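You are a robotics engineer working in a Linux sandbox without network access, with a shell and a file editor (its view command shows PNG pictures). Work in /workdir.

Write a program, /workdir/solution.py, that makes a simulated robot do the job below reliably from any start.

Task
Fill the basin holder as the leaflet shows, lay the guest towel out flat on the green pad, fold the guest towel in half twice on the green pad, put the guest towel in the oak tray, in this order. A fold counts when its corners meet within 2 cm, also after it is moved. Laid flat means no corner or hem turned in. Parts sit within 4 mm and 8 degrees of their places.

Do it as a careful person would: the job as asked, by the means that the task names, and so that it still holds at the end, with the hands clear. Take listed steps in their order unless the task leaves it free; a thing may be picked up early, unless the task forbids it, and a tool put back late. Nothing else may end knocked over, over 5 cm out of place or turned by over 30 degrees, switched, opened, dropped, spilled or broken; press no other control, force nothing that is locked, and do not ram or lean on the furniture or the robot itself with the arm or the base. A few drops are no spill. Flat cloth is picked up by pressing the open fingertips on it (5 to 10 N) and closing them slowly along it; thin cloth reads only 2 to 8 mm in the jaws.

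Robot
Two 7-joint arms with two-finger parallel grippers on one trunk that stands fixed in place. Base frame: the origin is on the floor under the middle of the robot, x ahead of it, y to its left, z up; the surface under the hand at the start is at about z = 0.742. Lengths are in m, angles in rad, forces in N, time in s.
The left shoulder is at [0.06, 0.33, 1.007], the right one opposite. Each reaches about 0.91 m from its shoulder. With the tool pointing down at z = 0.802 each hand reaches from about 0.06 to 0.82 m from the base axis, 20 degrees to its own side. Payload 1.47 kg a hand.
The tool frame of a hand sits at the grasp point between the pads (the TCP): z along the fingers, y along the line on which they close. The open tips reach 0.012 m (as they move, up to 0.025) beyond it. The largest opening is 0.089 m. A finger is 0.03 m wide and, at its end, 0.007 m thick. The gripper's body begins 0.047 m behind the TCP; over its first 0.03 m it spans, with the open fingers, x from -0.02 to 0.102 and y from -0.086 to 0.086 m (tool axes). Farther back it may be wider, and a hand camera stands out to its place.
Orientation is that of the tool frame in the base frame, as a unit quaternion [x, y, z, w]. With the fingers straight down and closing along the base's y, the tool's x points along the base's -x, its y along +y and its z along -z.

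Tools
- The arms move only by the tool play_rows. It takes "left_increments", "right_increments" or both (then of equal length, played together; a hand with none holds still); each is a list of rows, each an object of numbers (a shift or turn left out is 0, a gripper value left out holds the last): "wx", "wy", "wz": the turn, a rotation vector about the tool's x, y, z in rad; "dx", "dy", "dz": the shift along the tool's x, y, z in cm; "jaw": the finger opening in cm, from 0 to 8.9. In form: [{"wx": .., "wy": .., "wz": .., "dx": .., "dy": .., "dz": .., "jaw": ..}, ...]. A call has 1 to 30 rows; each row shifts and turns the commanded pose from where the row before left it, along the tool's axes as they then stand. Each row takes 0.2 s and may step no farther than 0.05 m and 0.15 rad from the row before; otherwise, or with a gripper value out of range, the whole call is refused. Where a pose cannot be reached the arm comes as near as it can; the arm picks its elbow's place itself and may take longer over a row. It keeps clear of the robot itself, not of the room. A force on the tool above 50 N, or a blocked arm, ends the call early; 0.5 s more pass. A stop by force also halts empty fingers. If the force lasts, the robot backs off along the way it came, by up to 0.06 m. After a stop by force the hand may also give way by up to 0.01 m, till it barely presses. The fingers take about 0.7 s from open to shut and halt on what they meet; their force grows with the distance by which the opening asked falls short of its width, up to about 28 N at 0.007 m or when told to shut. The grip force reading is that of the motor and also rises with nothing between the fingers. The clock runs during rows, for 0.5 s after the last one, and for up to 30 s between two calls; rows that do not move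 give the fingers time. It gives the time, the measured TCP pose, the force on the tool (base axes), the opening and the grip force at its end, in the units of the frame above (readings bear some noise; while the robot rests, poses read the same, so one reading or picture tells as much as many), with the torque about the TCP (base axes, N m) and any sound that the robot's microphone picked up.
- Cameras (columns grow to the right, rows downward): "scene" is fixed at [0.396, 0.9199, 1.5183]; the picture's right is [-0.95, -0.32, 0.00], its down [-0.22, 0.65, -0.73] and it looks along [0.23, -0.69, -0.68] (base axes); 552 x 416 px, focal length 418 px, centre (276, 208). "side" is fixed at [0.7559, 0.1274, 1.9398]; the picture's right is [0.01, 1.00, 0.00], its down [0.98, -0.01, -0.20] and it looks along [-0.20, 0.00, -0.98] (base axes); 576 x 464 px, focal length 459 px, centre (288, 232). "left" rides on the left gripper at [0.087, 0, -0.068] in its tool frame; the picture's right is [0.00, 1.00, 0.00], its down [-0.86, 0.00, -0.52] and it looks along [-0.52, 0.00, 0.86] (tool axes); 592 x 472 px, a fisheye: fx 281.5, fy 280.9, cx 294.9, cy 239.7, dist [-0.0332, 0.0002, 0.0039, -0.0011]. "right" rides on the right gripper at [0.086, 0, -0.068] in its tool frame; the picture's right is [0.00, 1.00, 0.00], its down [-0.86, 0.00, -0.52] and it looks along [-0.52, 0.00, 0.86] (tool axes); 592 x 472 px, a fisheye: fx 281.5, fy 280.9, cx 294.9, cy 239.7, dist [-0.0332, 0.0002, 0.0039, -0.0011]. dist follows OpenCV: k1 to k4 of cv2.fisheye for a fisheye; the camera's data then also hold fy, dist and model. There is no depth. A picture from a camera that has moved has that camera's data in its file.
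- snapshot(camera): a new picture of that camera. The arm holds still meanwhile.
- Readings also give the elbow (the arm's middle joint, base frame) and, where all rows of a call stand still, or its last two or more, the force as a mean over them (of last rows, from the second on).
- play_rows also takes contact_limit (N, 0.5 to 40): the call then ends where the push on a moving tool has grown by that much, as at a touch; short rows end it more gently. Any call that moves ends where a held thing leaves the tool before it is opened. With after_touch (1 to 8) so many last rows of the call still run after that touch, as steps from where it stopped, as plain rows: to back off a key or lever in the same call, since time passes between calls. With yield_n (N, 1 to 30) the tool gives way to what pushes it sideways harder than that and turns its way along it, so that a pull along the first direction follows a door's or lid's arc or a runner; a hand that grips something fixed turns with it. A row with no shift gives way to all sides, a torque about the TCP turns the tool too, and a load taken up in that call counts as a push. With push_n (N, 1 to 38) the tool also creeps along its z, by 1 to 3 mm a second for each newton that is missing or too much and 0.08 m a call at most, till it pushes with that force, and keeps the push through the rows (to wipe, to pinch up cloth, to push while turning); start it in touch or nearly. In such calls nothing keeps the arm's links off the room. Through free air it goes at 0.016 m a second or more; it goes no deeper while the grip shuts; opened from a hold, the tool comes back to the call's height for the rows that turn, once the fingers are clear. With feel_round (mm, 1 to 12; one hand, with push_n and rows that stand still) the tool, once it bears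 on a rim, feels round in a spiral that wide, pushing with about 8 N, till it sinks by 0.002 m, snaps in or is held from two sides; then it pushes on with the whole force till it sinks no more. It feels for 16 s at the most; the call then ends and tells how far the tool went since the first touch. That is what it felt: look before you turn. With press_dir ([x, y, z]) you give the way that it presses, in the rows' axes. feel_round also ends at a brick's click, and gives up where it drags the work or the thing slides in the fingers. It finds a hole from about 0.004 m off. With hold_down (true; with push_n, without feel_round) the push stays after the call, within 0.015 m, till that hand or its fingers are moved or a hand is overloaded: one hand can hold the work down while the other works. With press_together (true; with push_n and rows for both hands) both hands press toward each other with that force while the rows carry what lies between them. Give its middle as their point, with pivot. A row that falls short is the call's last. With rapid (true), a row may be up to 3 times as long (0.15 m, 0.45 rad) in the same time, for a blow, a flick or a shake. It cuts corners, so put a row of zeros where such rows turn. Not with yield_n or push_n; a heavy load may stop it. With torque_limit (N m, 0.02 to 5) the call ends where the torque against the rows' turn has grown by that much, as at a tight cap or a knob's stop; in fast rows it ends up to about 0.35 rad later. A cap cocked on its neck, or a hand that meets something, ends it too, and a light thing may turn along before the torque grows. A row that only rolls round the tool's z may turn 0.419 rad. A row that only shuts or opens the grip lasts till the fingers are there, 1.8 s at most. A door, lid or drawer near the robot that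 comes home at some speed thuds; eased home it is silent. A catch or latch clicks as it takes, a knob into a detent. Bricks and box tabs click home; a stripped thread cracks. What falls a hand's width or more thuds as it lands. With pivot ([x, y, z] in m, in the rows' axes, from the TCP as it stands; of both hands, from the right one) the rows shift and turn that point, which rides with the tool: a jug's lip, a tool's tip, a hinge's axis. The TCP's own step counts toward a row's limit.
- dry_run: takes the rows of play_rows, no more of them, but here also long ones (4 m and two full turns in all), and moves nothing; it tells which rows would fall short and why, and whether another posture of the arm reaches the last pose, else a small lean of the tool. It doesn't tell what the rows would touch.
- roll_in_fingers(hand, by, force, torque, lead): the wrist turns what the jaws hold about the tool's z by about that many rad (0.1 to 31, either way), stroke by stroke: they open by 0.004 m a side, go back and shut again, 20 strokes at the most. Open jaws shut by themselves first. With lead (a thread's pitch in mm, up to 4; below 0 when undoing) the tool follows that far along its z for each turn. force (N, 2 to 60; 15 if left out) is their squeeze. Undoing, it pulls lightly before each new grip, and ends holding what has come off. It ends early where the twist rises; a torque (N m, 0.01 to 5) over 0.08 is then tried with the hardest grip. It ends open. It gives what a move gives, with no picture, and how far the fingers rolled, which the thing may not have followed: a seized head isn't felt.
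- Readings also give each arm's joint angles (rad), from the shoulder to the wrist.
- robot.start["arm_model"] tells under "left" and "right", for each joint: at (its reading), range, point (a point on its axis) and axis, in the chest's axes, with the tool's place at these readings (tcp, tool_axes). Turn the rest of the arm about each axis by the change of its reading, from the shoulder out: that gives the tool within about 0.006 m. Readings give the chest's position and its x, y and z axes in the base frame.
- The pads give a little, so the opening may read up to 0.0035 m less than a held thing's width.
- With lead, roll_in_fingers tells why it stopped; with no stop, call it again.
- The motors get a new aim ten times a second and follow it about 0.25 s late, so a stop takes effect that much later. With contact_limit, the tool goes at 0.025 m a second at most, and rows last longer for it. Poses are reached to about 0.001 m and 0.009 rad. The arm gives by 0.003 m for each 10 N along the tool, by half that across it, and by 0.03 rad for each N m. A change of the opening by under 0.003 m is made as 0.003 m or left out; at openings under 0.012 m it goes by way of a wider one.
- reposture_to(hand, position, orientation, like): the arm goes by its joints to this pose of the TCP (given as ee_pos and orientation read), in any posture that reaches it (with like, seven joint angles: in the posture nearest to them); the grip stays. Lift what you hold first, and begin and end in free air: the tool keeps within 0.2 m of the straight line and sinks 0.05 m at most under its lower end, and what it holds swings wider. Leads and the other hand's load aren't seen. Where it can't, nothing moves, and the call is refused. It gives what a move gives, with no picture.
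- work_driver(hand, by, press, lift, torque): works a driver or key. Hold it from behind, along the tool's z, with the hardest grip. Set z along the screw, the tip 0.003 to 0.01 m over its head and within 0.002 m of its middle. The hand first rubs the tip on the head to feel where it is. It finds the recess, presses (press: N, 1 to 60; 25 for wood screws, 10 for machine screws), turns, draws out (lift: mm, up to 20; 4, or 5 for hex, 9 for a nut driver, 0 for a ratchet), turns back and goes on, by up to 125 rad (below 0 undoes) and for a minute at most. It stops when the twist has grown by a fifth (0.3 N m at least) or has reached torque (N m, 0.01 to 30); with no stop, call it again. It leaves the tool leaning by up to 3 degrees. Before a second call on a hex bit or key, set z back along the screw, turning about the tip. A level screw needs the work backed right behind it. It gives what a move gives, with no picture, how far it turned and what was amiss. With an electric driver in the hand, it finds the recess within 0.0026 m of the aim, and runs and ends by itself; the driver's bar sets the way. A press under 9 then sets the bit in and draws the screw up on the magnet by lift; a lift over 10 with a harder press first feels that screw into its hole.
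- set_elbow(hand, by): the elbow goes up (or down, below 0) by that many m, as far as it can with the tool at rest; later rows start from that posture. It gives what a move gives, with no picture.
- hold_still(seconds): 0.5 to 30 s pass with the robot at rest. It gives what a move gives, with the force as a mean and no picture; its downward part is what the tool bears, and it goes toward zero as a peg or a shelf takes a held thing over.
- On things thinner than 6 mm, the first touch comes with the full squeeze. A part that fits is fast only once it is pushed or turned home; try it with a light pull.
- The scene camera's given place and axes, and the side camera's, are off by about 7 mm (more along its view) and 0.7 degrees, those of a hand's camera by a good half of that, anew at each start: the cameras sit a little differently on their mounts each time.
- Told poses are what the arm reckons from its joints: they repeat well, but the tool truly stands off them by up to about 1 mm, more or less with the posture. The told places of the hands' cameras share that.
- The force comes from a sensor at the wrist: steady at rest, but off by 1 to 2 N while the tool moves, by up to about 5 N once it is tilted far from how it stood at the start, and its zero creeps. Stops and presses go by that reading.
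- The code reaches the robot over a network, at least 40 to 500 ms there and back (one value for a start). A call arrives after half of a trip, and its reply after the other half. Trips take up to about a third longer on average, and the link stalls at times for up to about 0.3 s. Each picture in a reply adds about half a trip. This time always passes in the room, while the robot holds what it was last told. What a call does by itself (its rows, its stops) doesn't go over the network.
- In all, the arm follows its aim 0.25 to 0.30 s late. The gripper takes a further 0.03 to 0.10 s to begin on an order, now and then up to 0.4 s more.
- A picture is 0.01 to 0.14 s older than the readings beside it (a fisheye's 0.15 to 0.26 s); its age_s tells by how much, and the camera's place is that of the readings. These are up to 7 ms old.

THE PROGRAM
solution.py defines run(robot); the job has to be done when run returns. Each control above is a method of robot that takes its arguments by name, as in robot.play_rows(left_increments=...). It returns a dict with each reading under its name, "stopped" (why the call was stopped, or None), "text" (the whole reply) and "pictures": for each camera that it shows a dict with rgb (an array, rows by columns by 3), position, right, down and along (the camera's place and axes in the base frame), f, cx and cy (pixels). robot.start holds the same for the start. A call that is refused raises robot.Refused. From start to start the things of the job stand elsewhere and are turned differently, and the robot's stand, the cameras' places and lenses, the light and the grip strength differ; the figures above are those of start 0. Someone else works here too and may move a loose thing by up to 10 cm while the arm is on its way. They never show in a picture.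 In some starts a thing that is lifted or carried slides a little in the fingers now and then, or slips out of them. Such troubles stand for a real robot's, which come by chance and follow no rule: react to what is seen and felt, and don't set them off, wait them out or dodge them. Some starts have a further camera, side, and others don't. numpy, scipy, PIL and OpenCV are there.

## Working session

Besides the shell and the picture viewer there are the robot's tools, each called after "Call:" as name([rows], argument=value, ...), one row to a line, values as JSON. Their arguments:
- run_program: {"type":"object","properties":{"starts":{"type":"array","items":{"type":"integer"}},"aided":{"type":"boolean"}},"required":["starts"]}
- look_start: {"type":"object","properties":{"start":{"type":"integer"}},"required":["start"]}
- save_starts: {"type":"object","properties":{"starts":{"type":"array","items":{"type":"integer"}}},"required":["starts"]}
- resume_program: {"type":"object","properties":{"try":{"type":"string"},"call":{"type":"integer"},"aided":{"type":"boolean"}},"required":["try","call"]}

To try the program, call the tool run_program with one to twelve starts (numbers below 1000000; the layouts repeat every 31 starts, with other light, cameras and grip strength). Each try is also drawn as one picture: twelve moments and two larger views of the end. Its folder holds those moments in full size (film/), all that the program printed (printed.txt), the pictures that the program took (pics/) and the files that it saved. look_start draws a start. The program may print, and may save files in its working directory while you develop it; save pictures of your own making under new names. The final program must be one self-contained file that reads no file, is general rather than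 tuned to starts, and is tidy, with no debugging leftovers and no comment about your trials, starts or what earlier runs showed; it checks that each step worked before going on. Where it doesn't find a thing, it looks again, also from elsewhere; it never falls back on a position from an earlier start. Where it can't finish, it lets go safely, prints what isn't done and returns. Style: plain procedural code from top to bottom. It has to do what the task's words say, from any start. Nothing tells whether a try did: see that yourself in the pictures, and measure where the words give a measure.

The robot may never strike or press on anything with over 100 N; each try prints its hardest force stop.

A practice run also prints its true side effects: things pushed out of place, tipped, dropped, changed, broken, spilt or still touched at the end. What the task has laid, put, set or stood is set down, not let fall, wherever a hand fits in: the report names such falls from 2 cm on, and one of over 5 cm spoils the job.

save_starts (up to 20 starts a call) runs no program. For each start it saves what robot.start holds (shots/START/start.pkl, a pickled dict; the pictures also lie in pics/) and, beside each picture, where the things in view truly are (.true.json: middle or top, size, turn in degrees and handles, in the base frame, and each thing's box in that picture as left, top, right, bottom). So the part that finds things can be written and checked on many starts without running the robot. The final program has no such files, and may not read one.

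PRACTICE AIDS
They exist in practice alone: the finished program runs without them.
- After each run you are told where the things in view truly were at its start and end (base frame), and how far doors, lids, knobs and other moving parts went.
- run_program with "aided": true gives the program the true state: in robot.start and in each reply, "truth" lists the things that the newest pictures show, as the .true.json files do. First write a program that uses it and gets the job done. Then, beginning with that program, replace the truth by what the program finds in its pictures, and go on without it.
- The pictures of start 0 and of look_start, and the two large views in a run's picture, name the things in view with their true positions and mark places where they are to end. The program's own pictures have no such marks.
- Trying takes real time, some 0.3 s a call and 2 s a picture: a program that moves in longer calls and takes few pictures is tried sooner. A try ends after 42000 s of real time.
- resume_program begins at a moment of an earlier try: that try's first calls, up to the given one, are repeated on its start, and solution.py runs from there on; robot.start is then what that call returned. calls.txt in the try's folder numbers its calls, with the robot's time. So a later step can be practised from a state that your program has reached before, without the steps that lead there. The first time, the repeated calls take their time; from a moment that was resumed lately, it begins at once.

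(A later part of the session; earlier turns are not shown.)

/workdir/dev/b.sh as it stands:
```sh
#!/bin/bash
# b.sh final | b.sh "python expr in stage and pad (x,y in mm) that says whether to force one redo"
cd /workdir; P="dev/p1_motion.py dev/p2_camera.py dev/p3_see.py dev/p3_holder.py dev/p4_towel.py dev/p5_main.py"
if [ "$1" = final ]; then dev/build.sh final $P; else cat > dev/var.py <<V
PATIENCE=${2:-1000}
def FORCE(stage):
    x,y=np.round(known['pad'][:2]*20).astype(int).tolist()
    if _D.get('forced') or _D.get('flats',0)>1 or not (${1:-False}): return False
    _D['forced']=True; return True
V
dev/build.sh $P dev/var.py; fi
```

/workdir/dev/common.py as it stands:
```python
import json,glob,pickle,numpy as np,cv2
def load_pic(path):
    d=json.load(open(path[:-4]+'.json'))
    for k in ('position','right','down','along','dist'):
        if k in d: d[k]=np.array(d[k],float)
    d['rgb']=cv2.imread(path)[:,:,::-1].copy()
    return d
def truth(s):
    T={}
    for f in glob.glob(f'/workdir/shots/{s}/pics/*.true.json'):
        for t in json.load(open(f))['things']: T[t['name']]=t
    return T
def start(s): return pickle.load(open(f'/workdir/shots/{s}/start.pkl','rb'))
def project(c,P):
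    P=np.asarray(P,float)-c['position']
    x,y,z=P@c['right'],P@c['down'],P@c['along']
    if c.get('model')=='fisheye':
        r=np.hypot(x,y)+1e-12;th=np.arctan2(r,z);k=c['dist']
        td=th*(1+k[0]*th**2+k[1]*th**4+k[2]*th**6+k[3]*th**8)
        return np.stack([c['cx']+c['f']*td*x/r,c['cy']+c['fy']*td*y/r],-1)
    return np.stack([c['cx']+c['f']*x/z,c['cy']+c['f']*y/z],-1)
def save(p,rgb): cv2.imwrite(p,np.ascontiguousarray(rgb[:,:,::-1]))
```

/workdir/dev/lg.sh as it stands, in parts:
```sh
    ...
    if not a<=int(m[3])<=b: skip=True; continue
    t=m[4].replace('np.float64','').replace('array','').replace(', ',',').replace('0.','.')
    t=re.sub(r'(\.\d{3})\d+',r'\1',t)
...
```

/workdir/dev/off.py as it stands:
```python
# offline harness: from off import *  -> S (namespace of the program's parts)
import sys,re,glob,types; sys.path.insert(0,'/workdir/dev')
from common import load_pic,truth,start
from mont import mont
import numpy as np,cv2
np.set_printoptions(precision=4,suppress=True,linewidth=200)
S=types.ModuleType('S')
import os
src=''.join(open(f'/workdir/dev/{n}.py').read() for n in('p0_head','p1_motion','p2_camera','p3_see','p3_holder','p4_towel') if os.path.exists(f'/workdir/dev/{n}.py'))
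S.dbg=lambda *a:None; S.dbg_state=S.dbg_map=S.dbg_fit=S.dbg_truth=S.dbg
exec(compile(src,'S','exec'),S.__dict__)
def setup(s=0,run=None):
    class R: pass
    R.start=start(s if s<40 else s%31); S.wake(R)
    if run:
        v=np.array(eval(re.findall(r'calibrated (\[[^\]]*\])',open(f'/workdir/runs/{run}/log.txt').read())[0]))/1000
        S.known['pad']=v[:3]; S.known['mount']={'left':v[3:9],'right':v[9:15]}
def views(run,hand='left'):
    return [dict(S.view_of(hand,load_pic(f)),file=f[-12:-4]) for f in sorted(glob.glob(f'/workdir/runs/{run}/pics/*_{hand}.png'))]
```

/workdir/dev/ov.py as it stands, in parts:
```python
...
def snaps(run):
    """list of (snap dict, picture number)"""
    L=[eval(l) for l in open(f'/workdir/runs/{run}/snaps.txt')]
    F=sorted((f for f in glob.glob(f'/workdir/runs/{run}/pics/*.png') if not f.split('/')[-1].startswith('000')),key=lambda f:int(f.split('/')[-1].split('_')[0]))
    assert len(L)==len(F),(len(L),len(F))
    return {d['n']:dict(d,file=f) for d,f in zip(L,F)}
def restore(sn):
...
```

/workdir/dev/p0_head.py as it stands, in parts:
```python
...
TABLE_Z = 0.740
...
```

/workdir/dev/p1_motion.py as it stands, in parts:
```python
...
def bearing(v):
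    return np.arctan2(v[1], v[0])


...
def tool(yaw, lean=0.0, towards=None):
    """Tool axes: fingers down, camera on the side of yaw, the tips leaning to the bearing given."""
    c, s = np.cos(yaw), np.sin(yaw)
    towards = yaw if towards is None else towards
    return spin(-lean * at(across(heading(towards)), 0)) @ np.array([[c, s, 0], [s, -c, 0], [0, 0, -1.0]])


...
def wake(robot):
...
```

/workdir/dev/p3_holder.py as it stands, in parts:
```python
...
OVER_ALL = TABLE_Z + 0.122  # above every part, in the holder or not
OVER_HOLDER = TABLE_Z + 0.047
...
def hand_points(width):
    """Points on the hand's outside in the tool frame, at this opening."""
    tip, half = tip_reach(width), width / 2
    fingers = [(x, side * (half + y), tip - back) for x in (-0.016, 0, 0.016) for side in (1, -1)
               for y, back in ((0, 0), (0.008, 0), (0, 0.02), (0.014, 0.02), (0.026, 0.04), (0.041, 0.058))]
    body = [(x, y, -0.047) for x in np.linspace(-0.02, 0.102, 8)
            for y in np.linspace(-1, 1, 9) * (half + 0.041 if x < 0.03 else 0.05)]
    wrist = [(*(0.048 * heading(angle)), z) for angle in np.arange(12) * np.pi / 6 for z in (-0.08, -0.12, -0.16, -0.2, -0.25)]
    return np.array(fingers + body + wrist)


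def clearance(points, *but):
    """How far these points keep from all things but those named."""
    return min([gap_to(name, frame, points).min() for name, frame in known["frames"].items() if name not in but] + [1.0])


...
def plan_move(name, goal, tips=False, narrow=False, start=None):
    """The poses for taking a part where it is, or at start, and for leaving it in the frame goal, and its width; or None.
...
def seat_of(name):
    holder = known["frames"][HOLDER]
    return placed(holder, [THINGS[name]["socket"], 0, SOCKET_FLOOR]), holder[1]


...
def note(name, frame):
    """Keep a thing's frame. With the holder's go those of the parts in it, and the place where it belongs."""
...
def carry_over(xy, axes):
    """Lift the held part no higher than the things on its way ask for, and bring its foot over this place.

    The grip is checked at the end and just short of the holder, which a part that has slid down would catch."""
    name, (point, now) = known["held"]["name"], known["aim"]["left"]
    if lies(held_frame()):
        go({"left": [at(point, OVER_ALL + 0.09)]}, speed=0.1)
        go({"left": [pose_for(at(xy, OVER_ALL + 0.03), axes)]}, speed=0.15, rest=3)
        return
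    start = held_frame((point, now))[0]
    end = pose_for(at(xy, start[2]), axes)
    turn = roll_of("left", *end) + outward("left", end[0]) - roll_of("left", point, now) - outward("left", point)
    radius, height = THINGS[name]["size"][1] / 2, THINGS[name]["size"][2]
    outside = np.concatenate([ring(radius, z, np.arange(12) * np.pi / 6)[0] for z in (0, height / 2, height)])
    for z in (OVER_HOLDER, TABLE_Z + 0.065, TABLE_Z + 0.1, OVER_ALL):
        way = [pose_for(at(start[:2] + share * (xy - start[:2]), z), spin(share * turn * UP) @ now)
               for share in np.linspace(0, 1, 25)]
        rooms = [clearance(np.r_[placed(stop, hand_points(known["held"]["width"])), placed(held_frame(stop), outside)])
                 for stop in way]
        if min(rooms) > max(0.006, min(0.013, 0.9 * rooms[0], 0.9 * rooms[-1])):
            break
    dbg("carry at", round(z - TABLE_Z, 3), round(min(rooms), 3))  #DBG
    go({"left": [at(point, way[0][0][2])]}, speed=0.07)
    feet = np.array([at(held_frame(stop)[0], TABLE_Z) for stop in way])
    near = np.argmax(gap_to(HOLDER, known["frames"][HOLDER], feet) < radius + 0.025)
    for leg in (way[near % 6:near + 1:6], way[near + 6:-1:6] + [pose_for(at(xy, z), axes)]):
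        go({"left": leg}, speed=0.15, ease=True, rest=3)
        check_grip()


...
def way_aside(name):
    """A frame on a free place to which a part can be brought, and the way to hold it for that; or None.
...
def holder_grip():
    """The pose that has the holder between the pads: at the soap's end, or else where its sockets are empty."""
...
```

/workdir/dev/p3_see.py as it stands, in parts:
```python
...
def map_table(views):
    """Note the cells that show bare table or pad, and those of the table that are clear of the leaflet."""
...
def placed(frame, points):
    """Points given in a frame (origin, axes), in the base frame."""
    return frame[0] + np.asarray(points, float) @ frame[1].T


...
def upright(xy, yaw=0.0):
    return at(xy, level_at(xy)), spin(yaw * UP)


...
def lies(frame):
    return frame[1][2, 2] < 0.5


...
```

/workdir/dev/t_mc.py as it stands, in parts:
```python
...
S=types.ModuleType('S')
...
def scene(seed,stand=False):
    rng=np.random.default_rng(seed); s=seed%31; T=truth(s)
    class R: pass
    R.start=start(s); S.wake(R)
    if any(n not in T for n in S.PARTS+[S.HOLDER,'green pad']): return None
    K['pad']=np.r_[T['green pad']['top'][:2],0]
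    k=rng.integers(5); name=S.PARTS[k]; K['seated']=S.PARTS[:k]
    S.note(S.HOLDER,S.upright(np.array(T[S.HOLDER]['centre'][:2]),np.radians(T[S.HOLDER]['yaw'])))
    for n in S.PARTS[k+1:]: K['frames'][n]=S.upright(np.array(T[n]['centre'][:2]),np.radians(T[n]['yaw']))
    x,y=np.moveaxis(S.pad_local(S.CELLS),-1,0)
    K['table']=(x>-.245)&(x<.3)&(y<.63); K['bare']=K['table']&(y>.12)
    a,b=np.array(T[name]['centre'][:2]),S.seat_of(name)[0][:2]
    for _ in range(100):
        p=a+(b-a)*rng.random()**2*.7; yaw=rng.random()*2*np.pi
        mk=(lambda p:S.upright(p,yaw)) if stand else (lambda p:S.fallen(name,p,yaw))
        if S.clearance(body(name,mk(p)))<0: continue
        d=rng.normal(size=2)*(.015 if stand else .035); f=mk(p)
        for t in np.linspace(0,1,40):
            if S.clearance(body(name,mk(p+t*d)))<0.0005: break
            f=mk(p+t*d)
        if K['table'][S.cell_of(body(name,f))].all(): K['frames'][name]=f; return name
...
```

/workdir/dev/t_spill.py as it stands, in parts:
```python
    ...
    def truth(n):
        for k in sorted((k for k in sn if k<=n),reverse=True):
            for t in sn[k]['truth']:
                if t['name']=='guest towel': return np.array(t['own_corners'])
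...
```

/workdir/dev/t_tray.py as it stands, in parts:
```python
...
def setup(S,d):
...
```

```bash
cd /workdir; cat dev/t_plan.py | head -40; python3 - <<'E'
def sub(f,a,b):
    s=open(f).read(); assert s.count(a)==1,(f,a,s.count(a)); open(f,'w').write(s.replace(a,b))
H='dev/p3_holder.py'
sub(H,'''    return np.array(fingers + body + wrist)
''','''    camera = [(0.11, y, z) for y in np.linspace(-0.04, 0.04, 5) for z in (-0.075, -0.1)]
    return np.array(fingers + body + camera + wrist)
''')
sub(H,'''    for z in (OVER_HOLDER, TABLE_Z + 0.065, TABLE_Z + 0.1, OVER_ALL):
''','''    for z in (TABLE_Z + 0.056, TABLE_Z + 0.065, TABLE_Z + 0.1, OVER_ALL):
''')
E
cd dev; cat > t_cam.py <<'E'
from ov import *
K=S.known; run='030_start14'; setup(14,run); sn=snaps(run); V=[restore(sn[n]) for n in (259,261,263)]; S.map_table(V); restore(sn[266])
f=K['frames'][S.SOAP]; ax=S.tool(-2.76,-.35)
for z in(.80,.795,.79,.785,.77): print(z,round(S.clearance(S.placed((np.array([.676,.334,z]),ax),S.hand_points(.07)),S.SOAP),4))
g,w=S.way_aside(S.SOAP); print(S.lies(g),g[0],[(p[0],round(S.bearing(p[1][:,0]),2),round(np.arcsin(p[1][2,0]),2)) for p in S.plan_move(S.SOAP,g)[:2]])
E
python3 t_cam.py
cat > t_plan2.py <<'E'
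# does every part of every layout have a direct plan, with and without the camera in the model?
from t_mc import *
new=S.hand_points; old=lambda w:np.array([p for p in new(w) if abs(p[0]-.11)>1e-9])
for s in range(31):
    T=truth(s)
    class R: pass
    R.start=start(s); S.wake(R)
    if any(n not in T for n in S.PARTS+[S.HOLDER,'green pad']): print(s,'no truth'); continue
    K['pad']=np.r_[T['green pad']['top'][:2],0]
    S.note(S.HOLDER,S.upright(np.array(T[S.HOLDER]['centre'][:2]),np.radians(T[S.HOLDER]['yaw'])))
    for n in S.PARTS: K['frames'][n]=S.upright(np.array(T[n]['centre'][:2]),np.radians(T[n]['yaw']))
    out=[]
    for n in S.PARTS+[None]:
        P=[]
        for h in(old,new):
            S.hand_points=h
            if n: p=S.plan_move(n,S.seat_of(n)); P.append(p and [(round(S.bearing(q[1][:,0]),2),round(np.arcsin(q[1][2,0]),2)) for q in p[:2]])
            else:
                try: q=S.holder_grip(); P.append([q[0].round(3).tolist(),round(S.bearing(q[1][:,0]),2),round(np.arcsin(q[1][2,0]),2)])
                except S.Trouble: P.append(None)
        if P[0]!=P[1] or P[1] is None: out.append((n,*P))
        if n: K['seated'].append(n); S.note(n,S.seat_of(n))
    if out: print(s,str(out).replace('np.float64',''))
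E
python3 t_plan2.py
```

```text
import sys,time; sys.path.insert(0,'dev')
from off import *
for s in range(31):
    setup(s); T={**(truth(s+31) if s<9 else {}),**truth(s)}; K=S.known
    pad=T['green pad']['top'] if 'green pad' in T else (np.array(T['oak tray']['centre'])+[.04,.39,0] if 'oak tray' in T else np.array(T['guest towel']['centre'])+[.04,.05,0])
    K['pad']=np.array([pad[0],pad[1],0.]); K['bare']=np.ones(S.CELLS.shape[:2],bool)
    for n in S.PARTS+[S.HOLDER]:
        if n in T: K['frames'][n]=S.upright(T[n]['centre'],np.radians(T[n]['yaw']))
    out=[]
    for n in S.PARTS:
        if n in K['frames']:
            p=S.plan_move(n,S.seat_of(n))
            if p is None:
                g=S.free_places(n)[0]; ws=[w for w in(dict(),dict(narrow=True),dict(tips=True),dict(tips=True,narrow=True)) if S.plan_move(n,g,**w)]
                K['frames'][n]=g; out.append(f'RELOC{ws[:1]}{S.plan_move(n,S.seat_of(n)) is not None}')
            else:
                room=[S.clearance(S.placed(q,S.hand_points(p[2]+w)),n) for q,w in zip(p[:2],(.02,.012))]
                out.append('%.1f/%d/%d'%(np.arcsin(p[0][1][2,0]),min(99,room[0]*1000),room[1]*1000))
        else: out.append('-')
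        K['seated'].append(n); S.note(S.HOLDER,K['frames'][S.HOLDER])
    f=K['frames'][S.HOLDER]; del K['frames'][S.SOAP]
    g,c=min((S.best_pose(S.HOLDER,S.placed(f,[.108,0,.027]),S.bearing(f[1][:,0])+np.array([0,np.pi]),p,.088,.002) for p in np.arange(-.3,.8,.1)),key=lambda r:r[1])
    print(s,*out,'| side %.2f'%S.holder_side(f),g and '%.1f %.2f'%(np.arcsin(g[1][2,0]),c))
0.8 -0.0007
0.795 -0.0034
0.79 -0.0034
0.785 -0.0034
0.77 -0.0051
True [0.5758 0.4237 0.749 ] [(array([0.6909, 0.3402, 0.766 ]), np.float64(0.38), np.float64(0.0)), (array([0.566, 0.444, 0.766]), np.float64(-1.12), np.float64(0.0))]
9 no truth
13 [('wrapped soap', None, None)]
17 no truth
18 [('mouthwash bottle', None, None), ('wrapped soap', None, None)]
25 [('wrapped soap', None, None)]
26 [('wrapped soap', None, None)]
```

```bash
cd /workdir && dev/b.sh final; python3 dev/lint.py; cp solution.py dev/final_v3.txt; wc solution.py; grep -n "DBG\|truth" solution.py | head
```

```text
1985 solution.py
unused []
 1985 12517 95851 solution.py
```

```bash
cd /workdir; ls; ls dev | head -150
```

```text
__pycache__
dev
pics
runs
shots
solution.py
start0
v
b.sh
b12.sh
bias.py
build.sh
col.py
common.py
cv_data.py
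cv_data2.py
cv_data3.py
cv_show.py
cv_show2.py
cv_show3.py
cv_test.py
cv_two.py
dbg.py
e1.py
e10.py
e11.py
e12.py
e13.py
e14.py
e2.py
e3.py
e4.py
e5.py
e6.py
e6lib.py
e7.py
e8.py
e9.py
final_v1.txt
final_v2.txt
final_v3.txt
hmap.py
judge.py
leaf.py
lg.sh
lib0.py
lint.py
map.py
maps.py
maps.sh
mkres.py
mont.py
off.py
old2_p4_towel.txt
old3_p3_holder.txt
old3_p4_towel.txt
old4_p3_holder.txt
old4_p4_towel.txt
old5_p3_see.txt
old5_p4_towel.txt
old5_p5_main.txt
old6_p0_head.txt
old6_p3_holder.txt
old6_p4_towel.txt
old6_p5_main.txt
old7_p0_head.txt
old7_p1_motion.txt
old7_p3_holder.txt
old7_p3_see.txt
old7_p4_towel.txt
old7_p5_main.txt
old_p3_holder.txt
old_p3_see.txt
old_p4_towel.txt
ov.py
p0_head.py
p1_motion.py
p2_camera.py
p3_holder.py
p3_see.py
p4_towel.py
p5_main.py
r026.txt
r027.txt
r028.txt
rect.py
res.py
seq.py
show.py
stages.py
stair.py
sum.sh
t_block.py
t_cal.py
t_cal2.py
t_cam.py
t_e13.py
t_high.py
t_high2.py
t_mc.py
t_mc2.py
t_mc3.py
t_new1.py
t_new2.py
t_padest.py
t_pic.py
t_pics.py
t_pk.py
t_plan.py
t_plan2.py
t_reg.py
t_reg2.py
t_rim.py
t_see.py
t_see2.py
t_slips.py
t_soap.py
t_soap2.py
t_soap3.py
t_soap4.py
t_spill.py
t_stag.py
t_stag2.py
t_stag3.py
t_stag4.py
t_tray.py
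t_tray2.py
t_tray3.py
tab.py
tow.py
var.py
```

```bash
cd /workdir && diff dev/final_v2.txt solution.py | head -700
```

```text
39c39
<     SOAP: dict(size=(0.018, 0.05, 0.045), tint=(0.09, -0.01, 0.065, 0.1), label=(0.023, 0.04), socket=0.0962,
---
>     SOAP: dict(size=(0.018, 0.05, 0.045), tint=(0.09, -0.01, 0.065, 0.1), label=(0.0255, 0.043), socket=0.0962,
47c47
< PATIENCE = 2000.0  # the time in s after which the towel is given up
---
> PATIENCE = 2400.0  # the time in s after which the towel is given up
280c280,281
<                  chest_axes=np.array(start["chest axes"], float).T, mount={}, tint={}, frames={}, seated=[], slid=False)
---
>                  chest_axes=np.array(start["chest axes"], float).T, mount={}, tint={}, frames={}, seated=[], tried=[],
>                  slid=False)
599c600
<     """Which of these points no part but the one named hides from the eye."""
---
>     """Which of these points neither the holder nor a part hides from the eye, but for the thing named."""
603c604
<     for name in PARTS:
---
>     for name in PARTS + [HOLDER] * (but not in known["seated"]):
721a723,732
> def is_possible(name, views, frame):
>     """Whether a loose part can be in this frame: outside the holder, and a lying soap with its white label at its top."""
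>     if name == SOAP and lies(frame):
>         label = placed(frame, [[(-0.009, y, z) for y in np.linspace(-0.018, 0.018, 7)] for z in (0.03, 0.034, 0.039)])
>         if max(np.median(sample(view["blue"], project(view, label))) for view in views) < 0.05:
>             return False
>     core = np.array([(0, y, z) for y in (-0.35, 0.35) for z in (0.15, 0.85)]) * THINGS[name]["size"]
>     return gap_to(HOLDER, known["frames"][HOLDER], placed(frame, core)).min() > 0
> 
> 
724a736,737
>     if name in PARTS and not is_possible(name, views, frame):
>         return frame, 0.0
737,738c750,752
<         guesses += [fallen(name, xy, yaw + turn) for xy, yaw in spots(name, views, cells, length * 0.7, [height / 2, width / 2], 2)
<                     for turn in np.arange(0, 6, np.pi / 2 if name == SOAP else np.pi)]
---
>         level, plain = (length, thing["label"][0]) if name == SOAP else (0.7 * length, height)  # the soap's tint ends at its label
>         guesses += [fallen(name, xy + (height - plain) / 2 * heading(yaw + turn), yaw + turn)
>                     for xy, yaw in spots(name, views, cells, level, [plain / 2, width / 2], 2) for turn in (0, np.pi)]
763c777,778
<     return np.array(fingers + body + wrist)
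---
>     camera = [(0.11, y, z) for y in np.linspace(-0.04, 0.04, 5) for z in (-0.075, -0.1)]
>     return np.array(fingers + body + camera + wrist)
774c789,790
<     It keeps clear of all but the things named. Poses with the camera turned away from the place facing cost more."""
---
>     It keeps clear of all but the things named. Poses that were tried before cost more, and so do those with the
>     camera turned away from the place facing."""
784a801
>             cost += 0.15 * sum(np.linalg.norm(old[0] - tcp) < 0.005 and np.abs(old[1] - axes).max() < 0.08 for old in known["tried"])
797,799c814,816
< def grip_ways(name, goal, narrow):
<     """The ways to bring a part into the frame goal: the hand's turns and its pitch at first, and the same at last."""
<     frame, pitches = known["frames"][name], np.r_[0, np.arange(-0.3, 1.2, 0.1)]
---
> def grip_ways(name, frame, goal, narrow):
>     """The ways to bring a part from frame to goal: the hand's turns and its pitch at first, and the same at last."""
>     pitches = np.r_[0, np.arange(-0.3, 1.2, 0.1)]
809,810c826,827
< def plan_move(name, goal, tips=False, narrow=False):
<     """The poses for taking a part and for leaving it in the frame goal, and its width; or None.
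---
> def plan_move(name, goal, tips=False, narrow=False, start=None):
>     """The poses for taking a part where it is, or at start, and for leaving it in the frame goal, and its width; or None.
813c830
<     thing, frame = THINGS[name], known["frames"][name]
---
>     thing, frame = THINGS[name], start or known["frames"][name]
820c837
<     for yaws, pitch, last_yaws, last_pitch in grip_ways(name, goal, narrow):
---
>     for yaws, pitch, last_yaws, last_pitch in grip_ways(name, frame, goal, narrow):
842c859
<     step = np.abs((np.abs(pad_local(CELLS)) - PAD_HALF).max(-1))
---
>     off_pad = (np.abs(pad_local(CELLS)) - PAD_HALF).max(-1)
844c861,862
<     merit -= 0.03 * np.linalg.norm(CELLS - known["frames"][HOLDER][0][:2], axis=-1) + (step < 0.04) + (room < 0.04)
---
>     merit -= 0.03 * np.linalg.norm(CELLS - known["frames"][HOLDER][0][:2], axis=-1) + (np.abs(off_pad) < 0.04) + (room < 0.04)
>     merit -= 0.06 * (name == SOAP) * (off_pad < 0)  # the soap's wrapper is hard to tell from the pad
885c903,904
<     go({"left": [hover(point - 0.08 * axes[:, 2], axes)]}, jaw=WIDE, rest=3)
---
>     back = hover(point - 0.08 * axes[:, 2], axes)
>     go({"left": [back if in_reach("left", *back) else hover(point, axes)]}, jaw=WIDE, rest=3)
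942c961
<             if name in known["seated"] or frame and gap_to(HOLDER, known["frames"][HOLDER], frame[0] + 0.01 * UP) > -0.005:
---
>             if frame:
958a978
>         known["tried"].append((point, axes))
1002c1022,1024
<     """Lift the held part no higher than the things on its way ask for, and bring its foot over this place."""
---
>     """Lift the held part no higher than the things on its way ask for, and bring its foot over this place.
> 
>     The grip is checked at the end and just short of the holder, which a part that has slid down would catch."""
1013c1035
<     for z in (OVER_HOLDER, TABLE_Z + 0.065, TABLE_Z + 0.1, OVER_ALL):
---
>     for z in (TABLE_Z + 0.056, TABLE_Z + 0.065, TABLE_Z + 0.1, OVER_ALL):
1021,1022c1043,1047
<     go({"left": way[6:-1:6] + [pose_for(at(xy, z), axes)]}, speed=0.15, ease=True, rest=3)
<     check_grip()
---
>     feet = np.array([at(held_frame(stop)[0], TABLE_Z) for stop in way])
>     near = np.argmax(gap_to(HOLDER, known["frames"][HOLDER], feet) < radius + 0.025)
>     for leg in (way[near % 6:near + 1:6], way[near + 6:-1:6] + [pose_for(at(xy, z), axes)]):
>         go({"left": leg}, speed=0.15, ease=True, rest=3)
>         check_grip()
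1084,1089c1109,1113
< def move_aside(name):
<     """Bring a part to where it can be gripped for its socket: it lies, or it is hemmed in or far away."""
<     if lies(known["frames"][name]):
<         moves = [(upright(xy, outward("left", xy)), {}) for xy in free_places(name, 0.62)]
<         moves += [(fallen(name, xy, outward("left", xy) + turn), {}) for xy in free_places(name) for turn in (1.8, -1.8)]
<     else:
---
> def way_aside(name):
>     """A frame on a free place to which a part can be brought, and the way to hold it for that; or None.
> 
>     A lying part is stood up, or else laid where it can be stood up next."""
>     if not lies(known["frames"][name]):
1092,1096c1116,1152
<     for goal, way in moves:
<         if plan_move(name, goal, **way):
<             set_down(goal[0], take_part(name, goal, **way))
<             return
<     raise Trouble("there is no way to grip the %s" % name)
---
>         return next(((goal, way) for goal, way in moves if plan_move(name, goal, **way)), None)
>     stands = [upright(xy, outward("left", xy)) for xy in free_places(name, 0.62)]
>     lays = [fallen(name, xy, outward("left", xy) + turn) for xy in free_places(name) for turn in (1.8, -1.8, 0.0)]
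>     return next(((goal, {}) for goal in stands + lays if plan_move(name, goal)
>                  and (not lies(goal) or any(plan_move(name, stand, start=goal) for stand in stands))), None)
> 
> 
> def gap_between(name, other, shift=0.0):
>     """About how far a part keeps from another thing, if that is shifted so."""
>     _, width, height = THINGS[name]["size"]
>     spine = placed(known["frames"][name], np.outer(np.linspace(0.15, 0.85, 5) * height, UP))
>     return gap_to(other, known["frames"][other], spine - shift).min() - width / 2
> 
> 
> def shift_away(name, loose):
>     """The shift of the holder that gives this part most room, and keeps it on the table and off the loose parts."""
>     fingers, shifts = placed(holder_grip(), hand_points(WIDE)), []
>     for angle in np.arange(16) * np.pi / 8:
>         way = [at(length * heading(angle), 0) for length in (0.012, 0.024, 0.035)]
>         if known["table"][cell_of(holder_corners() + way[-1])].all() and all(
>                 clearance(fingers + shift, HOLDER, *known["seated"]) > 0.002
>                 and gap_between(part, HOLDER, shift) > min(0.006, gap_between(part, HOLDER)) for shift in way for part in loose):
>             shifts.append(way[-1])
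>     if not shifts or gap_between(name, HOLDER) > 0.06:
>         raise Trouble("there is no way to grip the %s" % name)
>     return max(shifts, key=lambda shift: gap_between(name, HOLDER, shift))[:2]
> 
> 
> def move_aside(name):
>     """Bring a part that lies, or is hemmed in or far away, to a free place. If it cannot be gripped, make room round it."""
>     loose = [part for part in PARTS if part in known["frames"] and part not in known["seated"]]
>     for part in sorted(loose, key=lambda part: gap_between(name, part)):
>         found = gap_between(name, part) < 0.06 and way_aside(part)
>         if found:
>             goal, way = found
>             return set_down(goal[0], take_part(part, goal, **way))
>     slide_holder(shift_away(name, loose))
1149a1206,1210
> def holder_corners():
>     length, width, _ = THINGS[HOLDER]["size"]
>     return placed(known["frames"][HOLDER], [(a * length / 2, b * width / 2, 0) for a in (1, -1) for b in (1, -1)])
> 
> 
1152,1154c1213
<     length, width, _ = THINGS[HOLDER]["size"]
<     corners = [(a * length / 2, b * width / 2, 0) for a in (1, -1) for b in (1, -1)]
<     return pad_local(placed(known["frames"][HOLDER], corners))[:, 1].min()
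---
>     return pad_local(holder_corners())[:, 1].min()
1158c1217
<     """The pose that has the holder's end between the pads."""
---
>     """The pose that has the holder between the pads: at the soap's end, or else where its sockets are empty."""
1160,1165c1219,1225
<     yaws = bearing(frame[1][:, 0]) + np.array([0, np.pi])
<     grips = [best_pose([HOLDER, SOAP], placed(frame, [0.108, 0, 0.027]), [yaw], pitch, WIDE, 0.002)
<              for yaw in yaws for pitch in np.arange(-0.3, 0.8, 0.1)]
<     for grip, _ in sorted(grips, key=lambda result: result[1]):
<         if grip and inverse("left", *grip) is not None:
<             return grip
---
>     names, yaws = [HOLDER] + [SOAP] * (SOAP in known["seated"]), bearing(frame[1][:, 0]) + np.array([0, np.pi])
>     for x in (0.108, 0.05, 0.0, -0.05, -0.108):
>         grips = [best_pose(names, placed(frame, [x, 0, 0.027]), [yaw], pitch, WIDE, 0.002)
>                  for yaw in yaws for pitch in np.arange(-0.3, 0.8, 0.1)]
>         for grip, _ in sorted(grips, key=lambda result: result[1]):
>             if grip and inverse("left", *grip) is not None:
>                 return grip
1661c1721
< OVERREACH, SETBACK = 0.005, 0.0025
---
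> OVERREACH, SETBACK = 0.005, 0.004
1881c1941
<     for most in itertools.chain((0.018, 0.018, 0.019, 0.019), itertools.repeat(0.02)):
---
>     for most in itertools.chain((0.016, 0.016, 0.017, 0.018, 0.019), itertools.repeat(0.02)):
```

```bash
cd /workdir && python3 -c "import solution; print('ok')" && cmp solution.py dev/final_v3.txt
```

```text
ok
```

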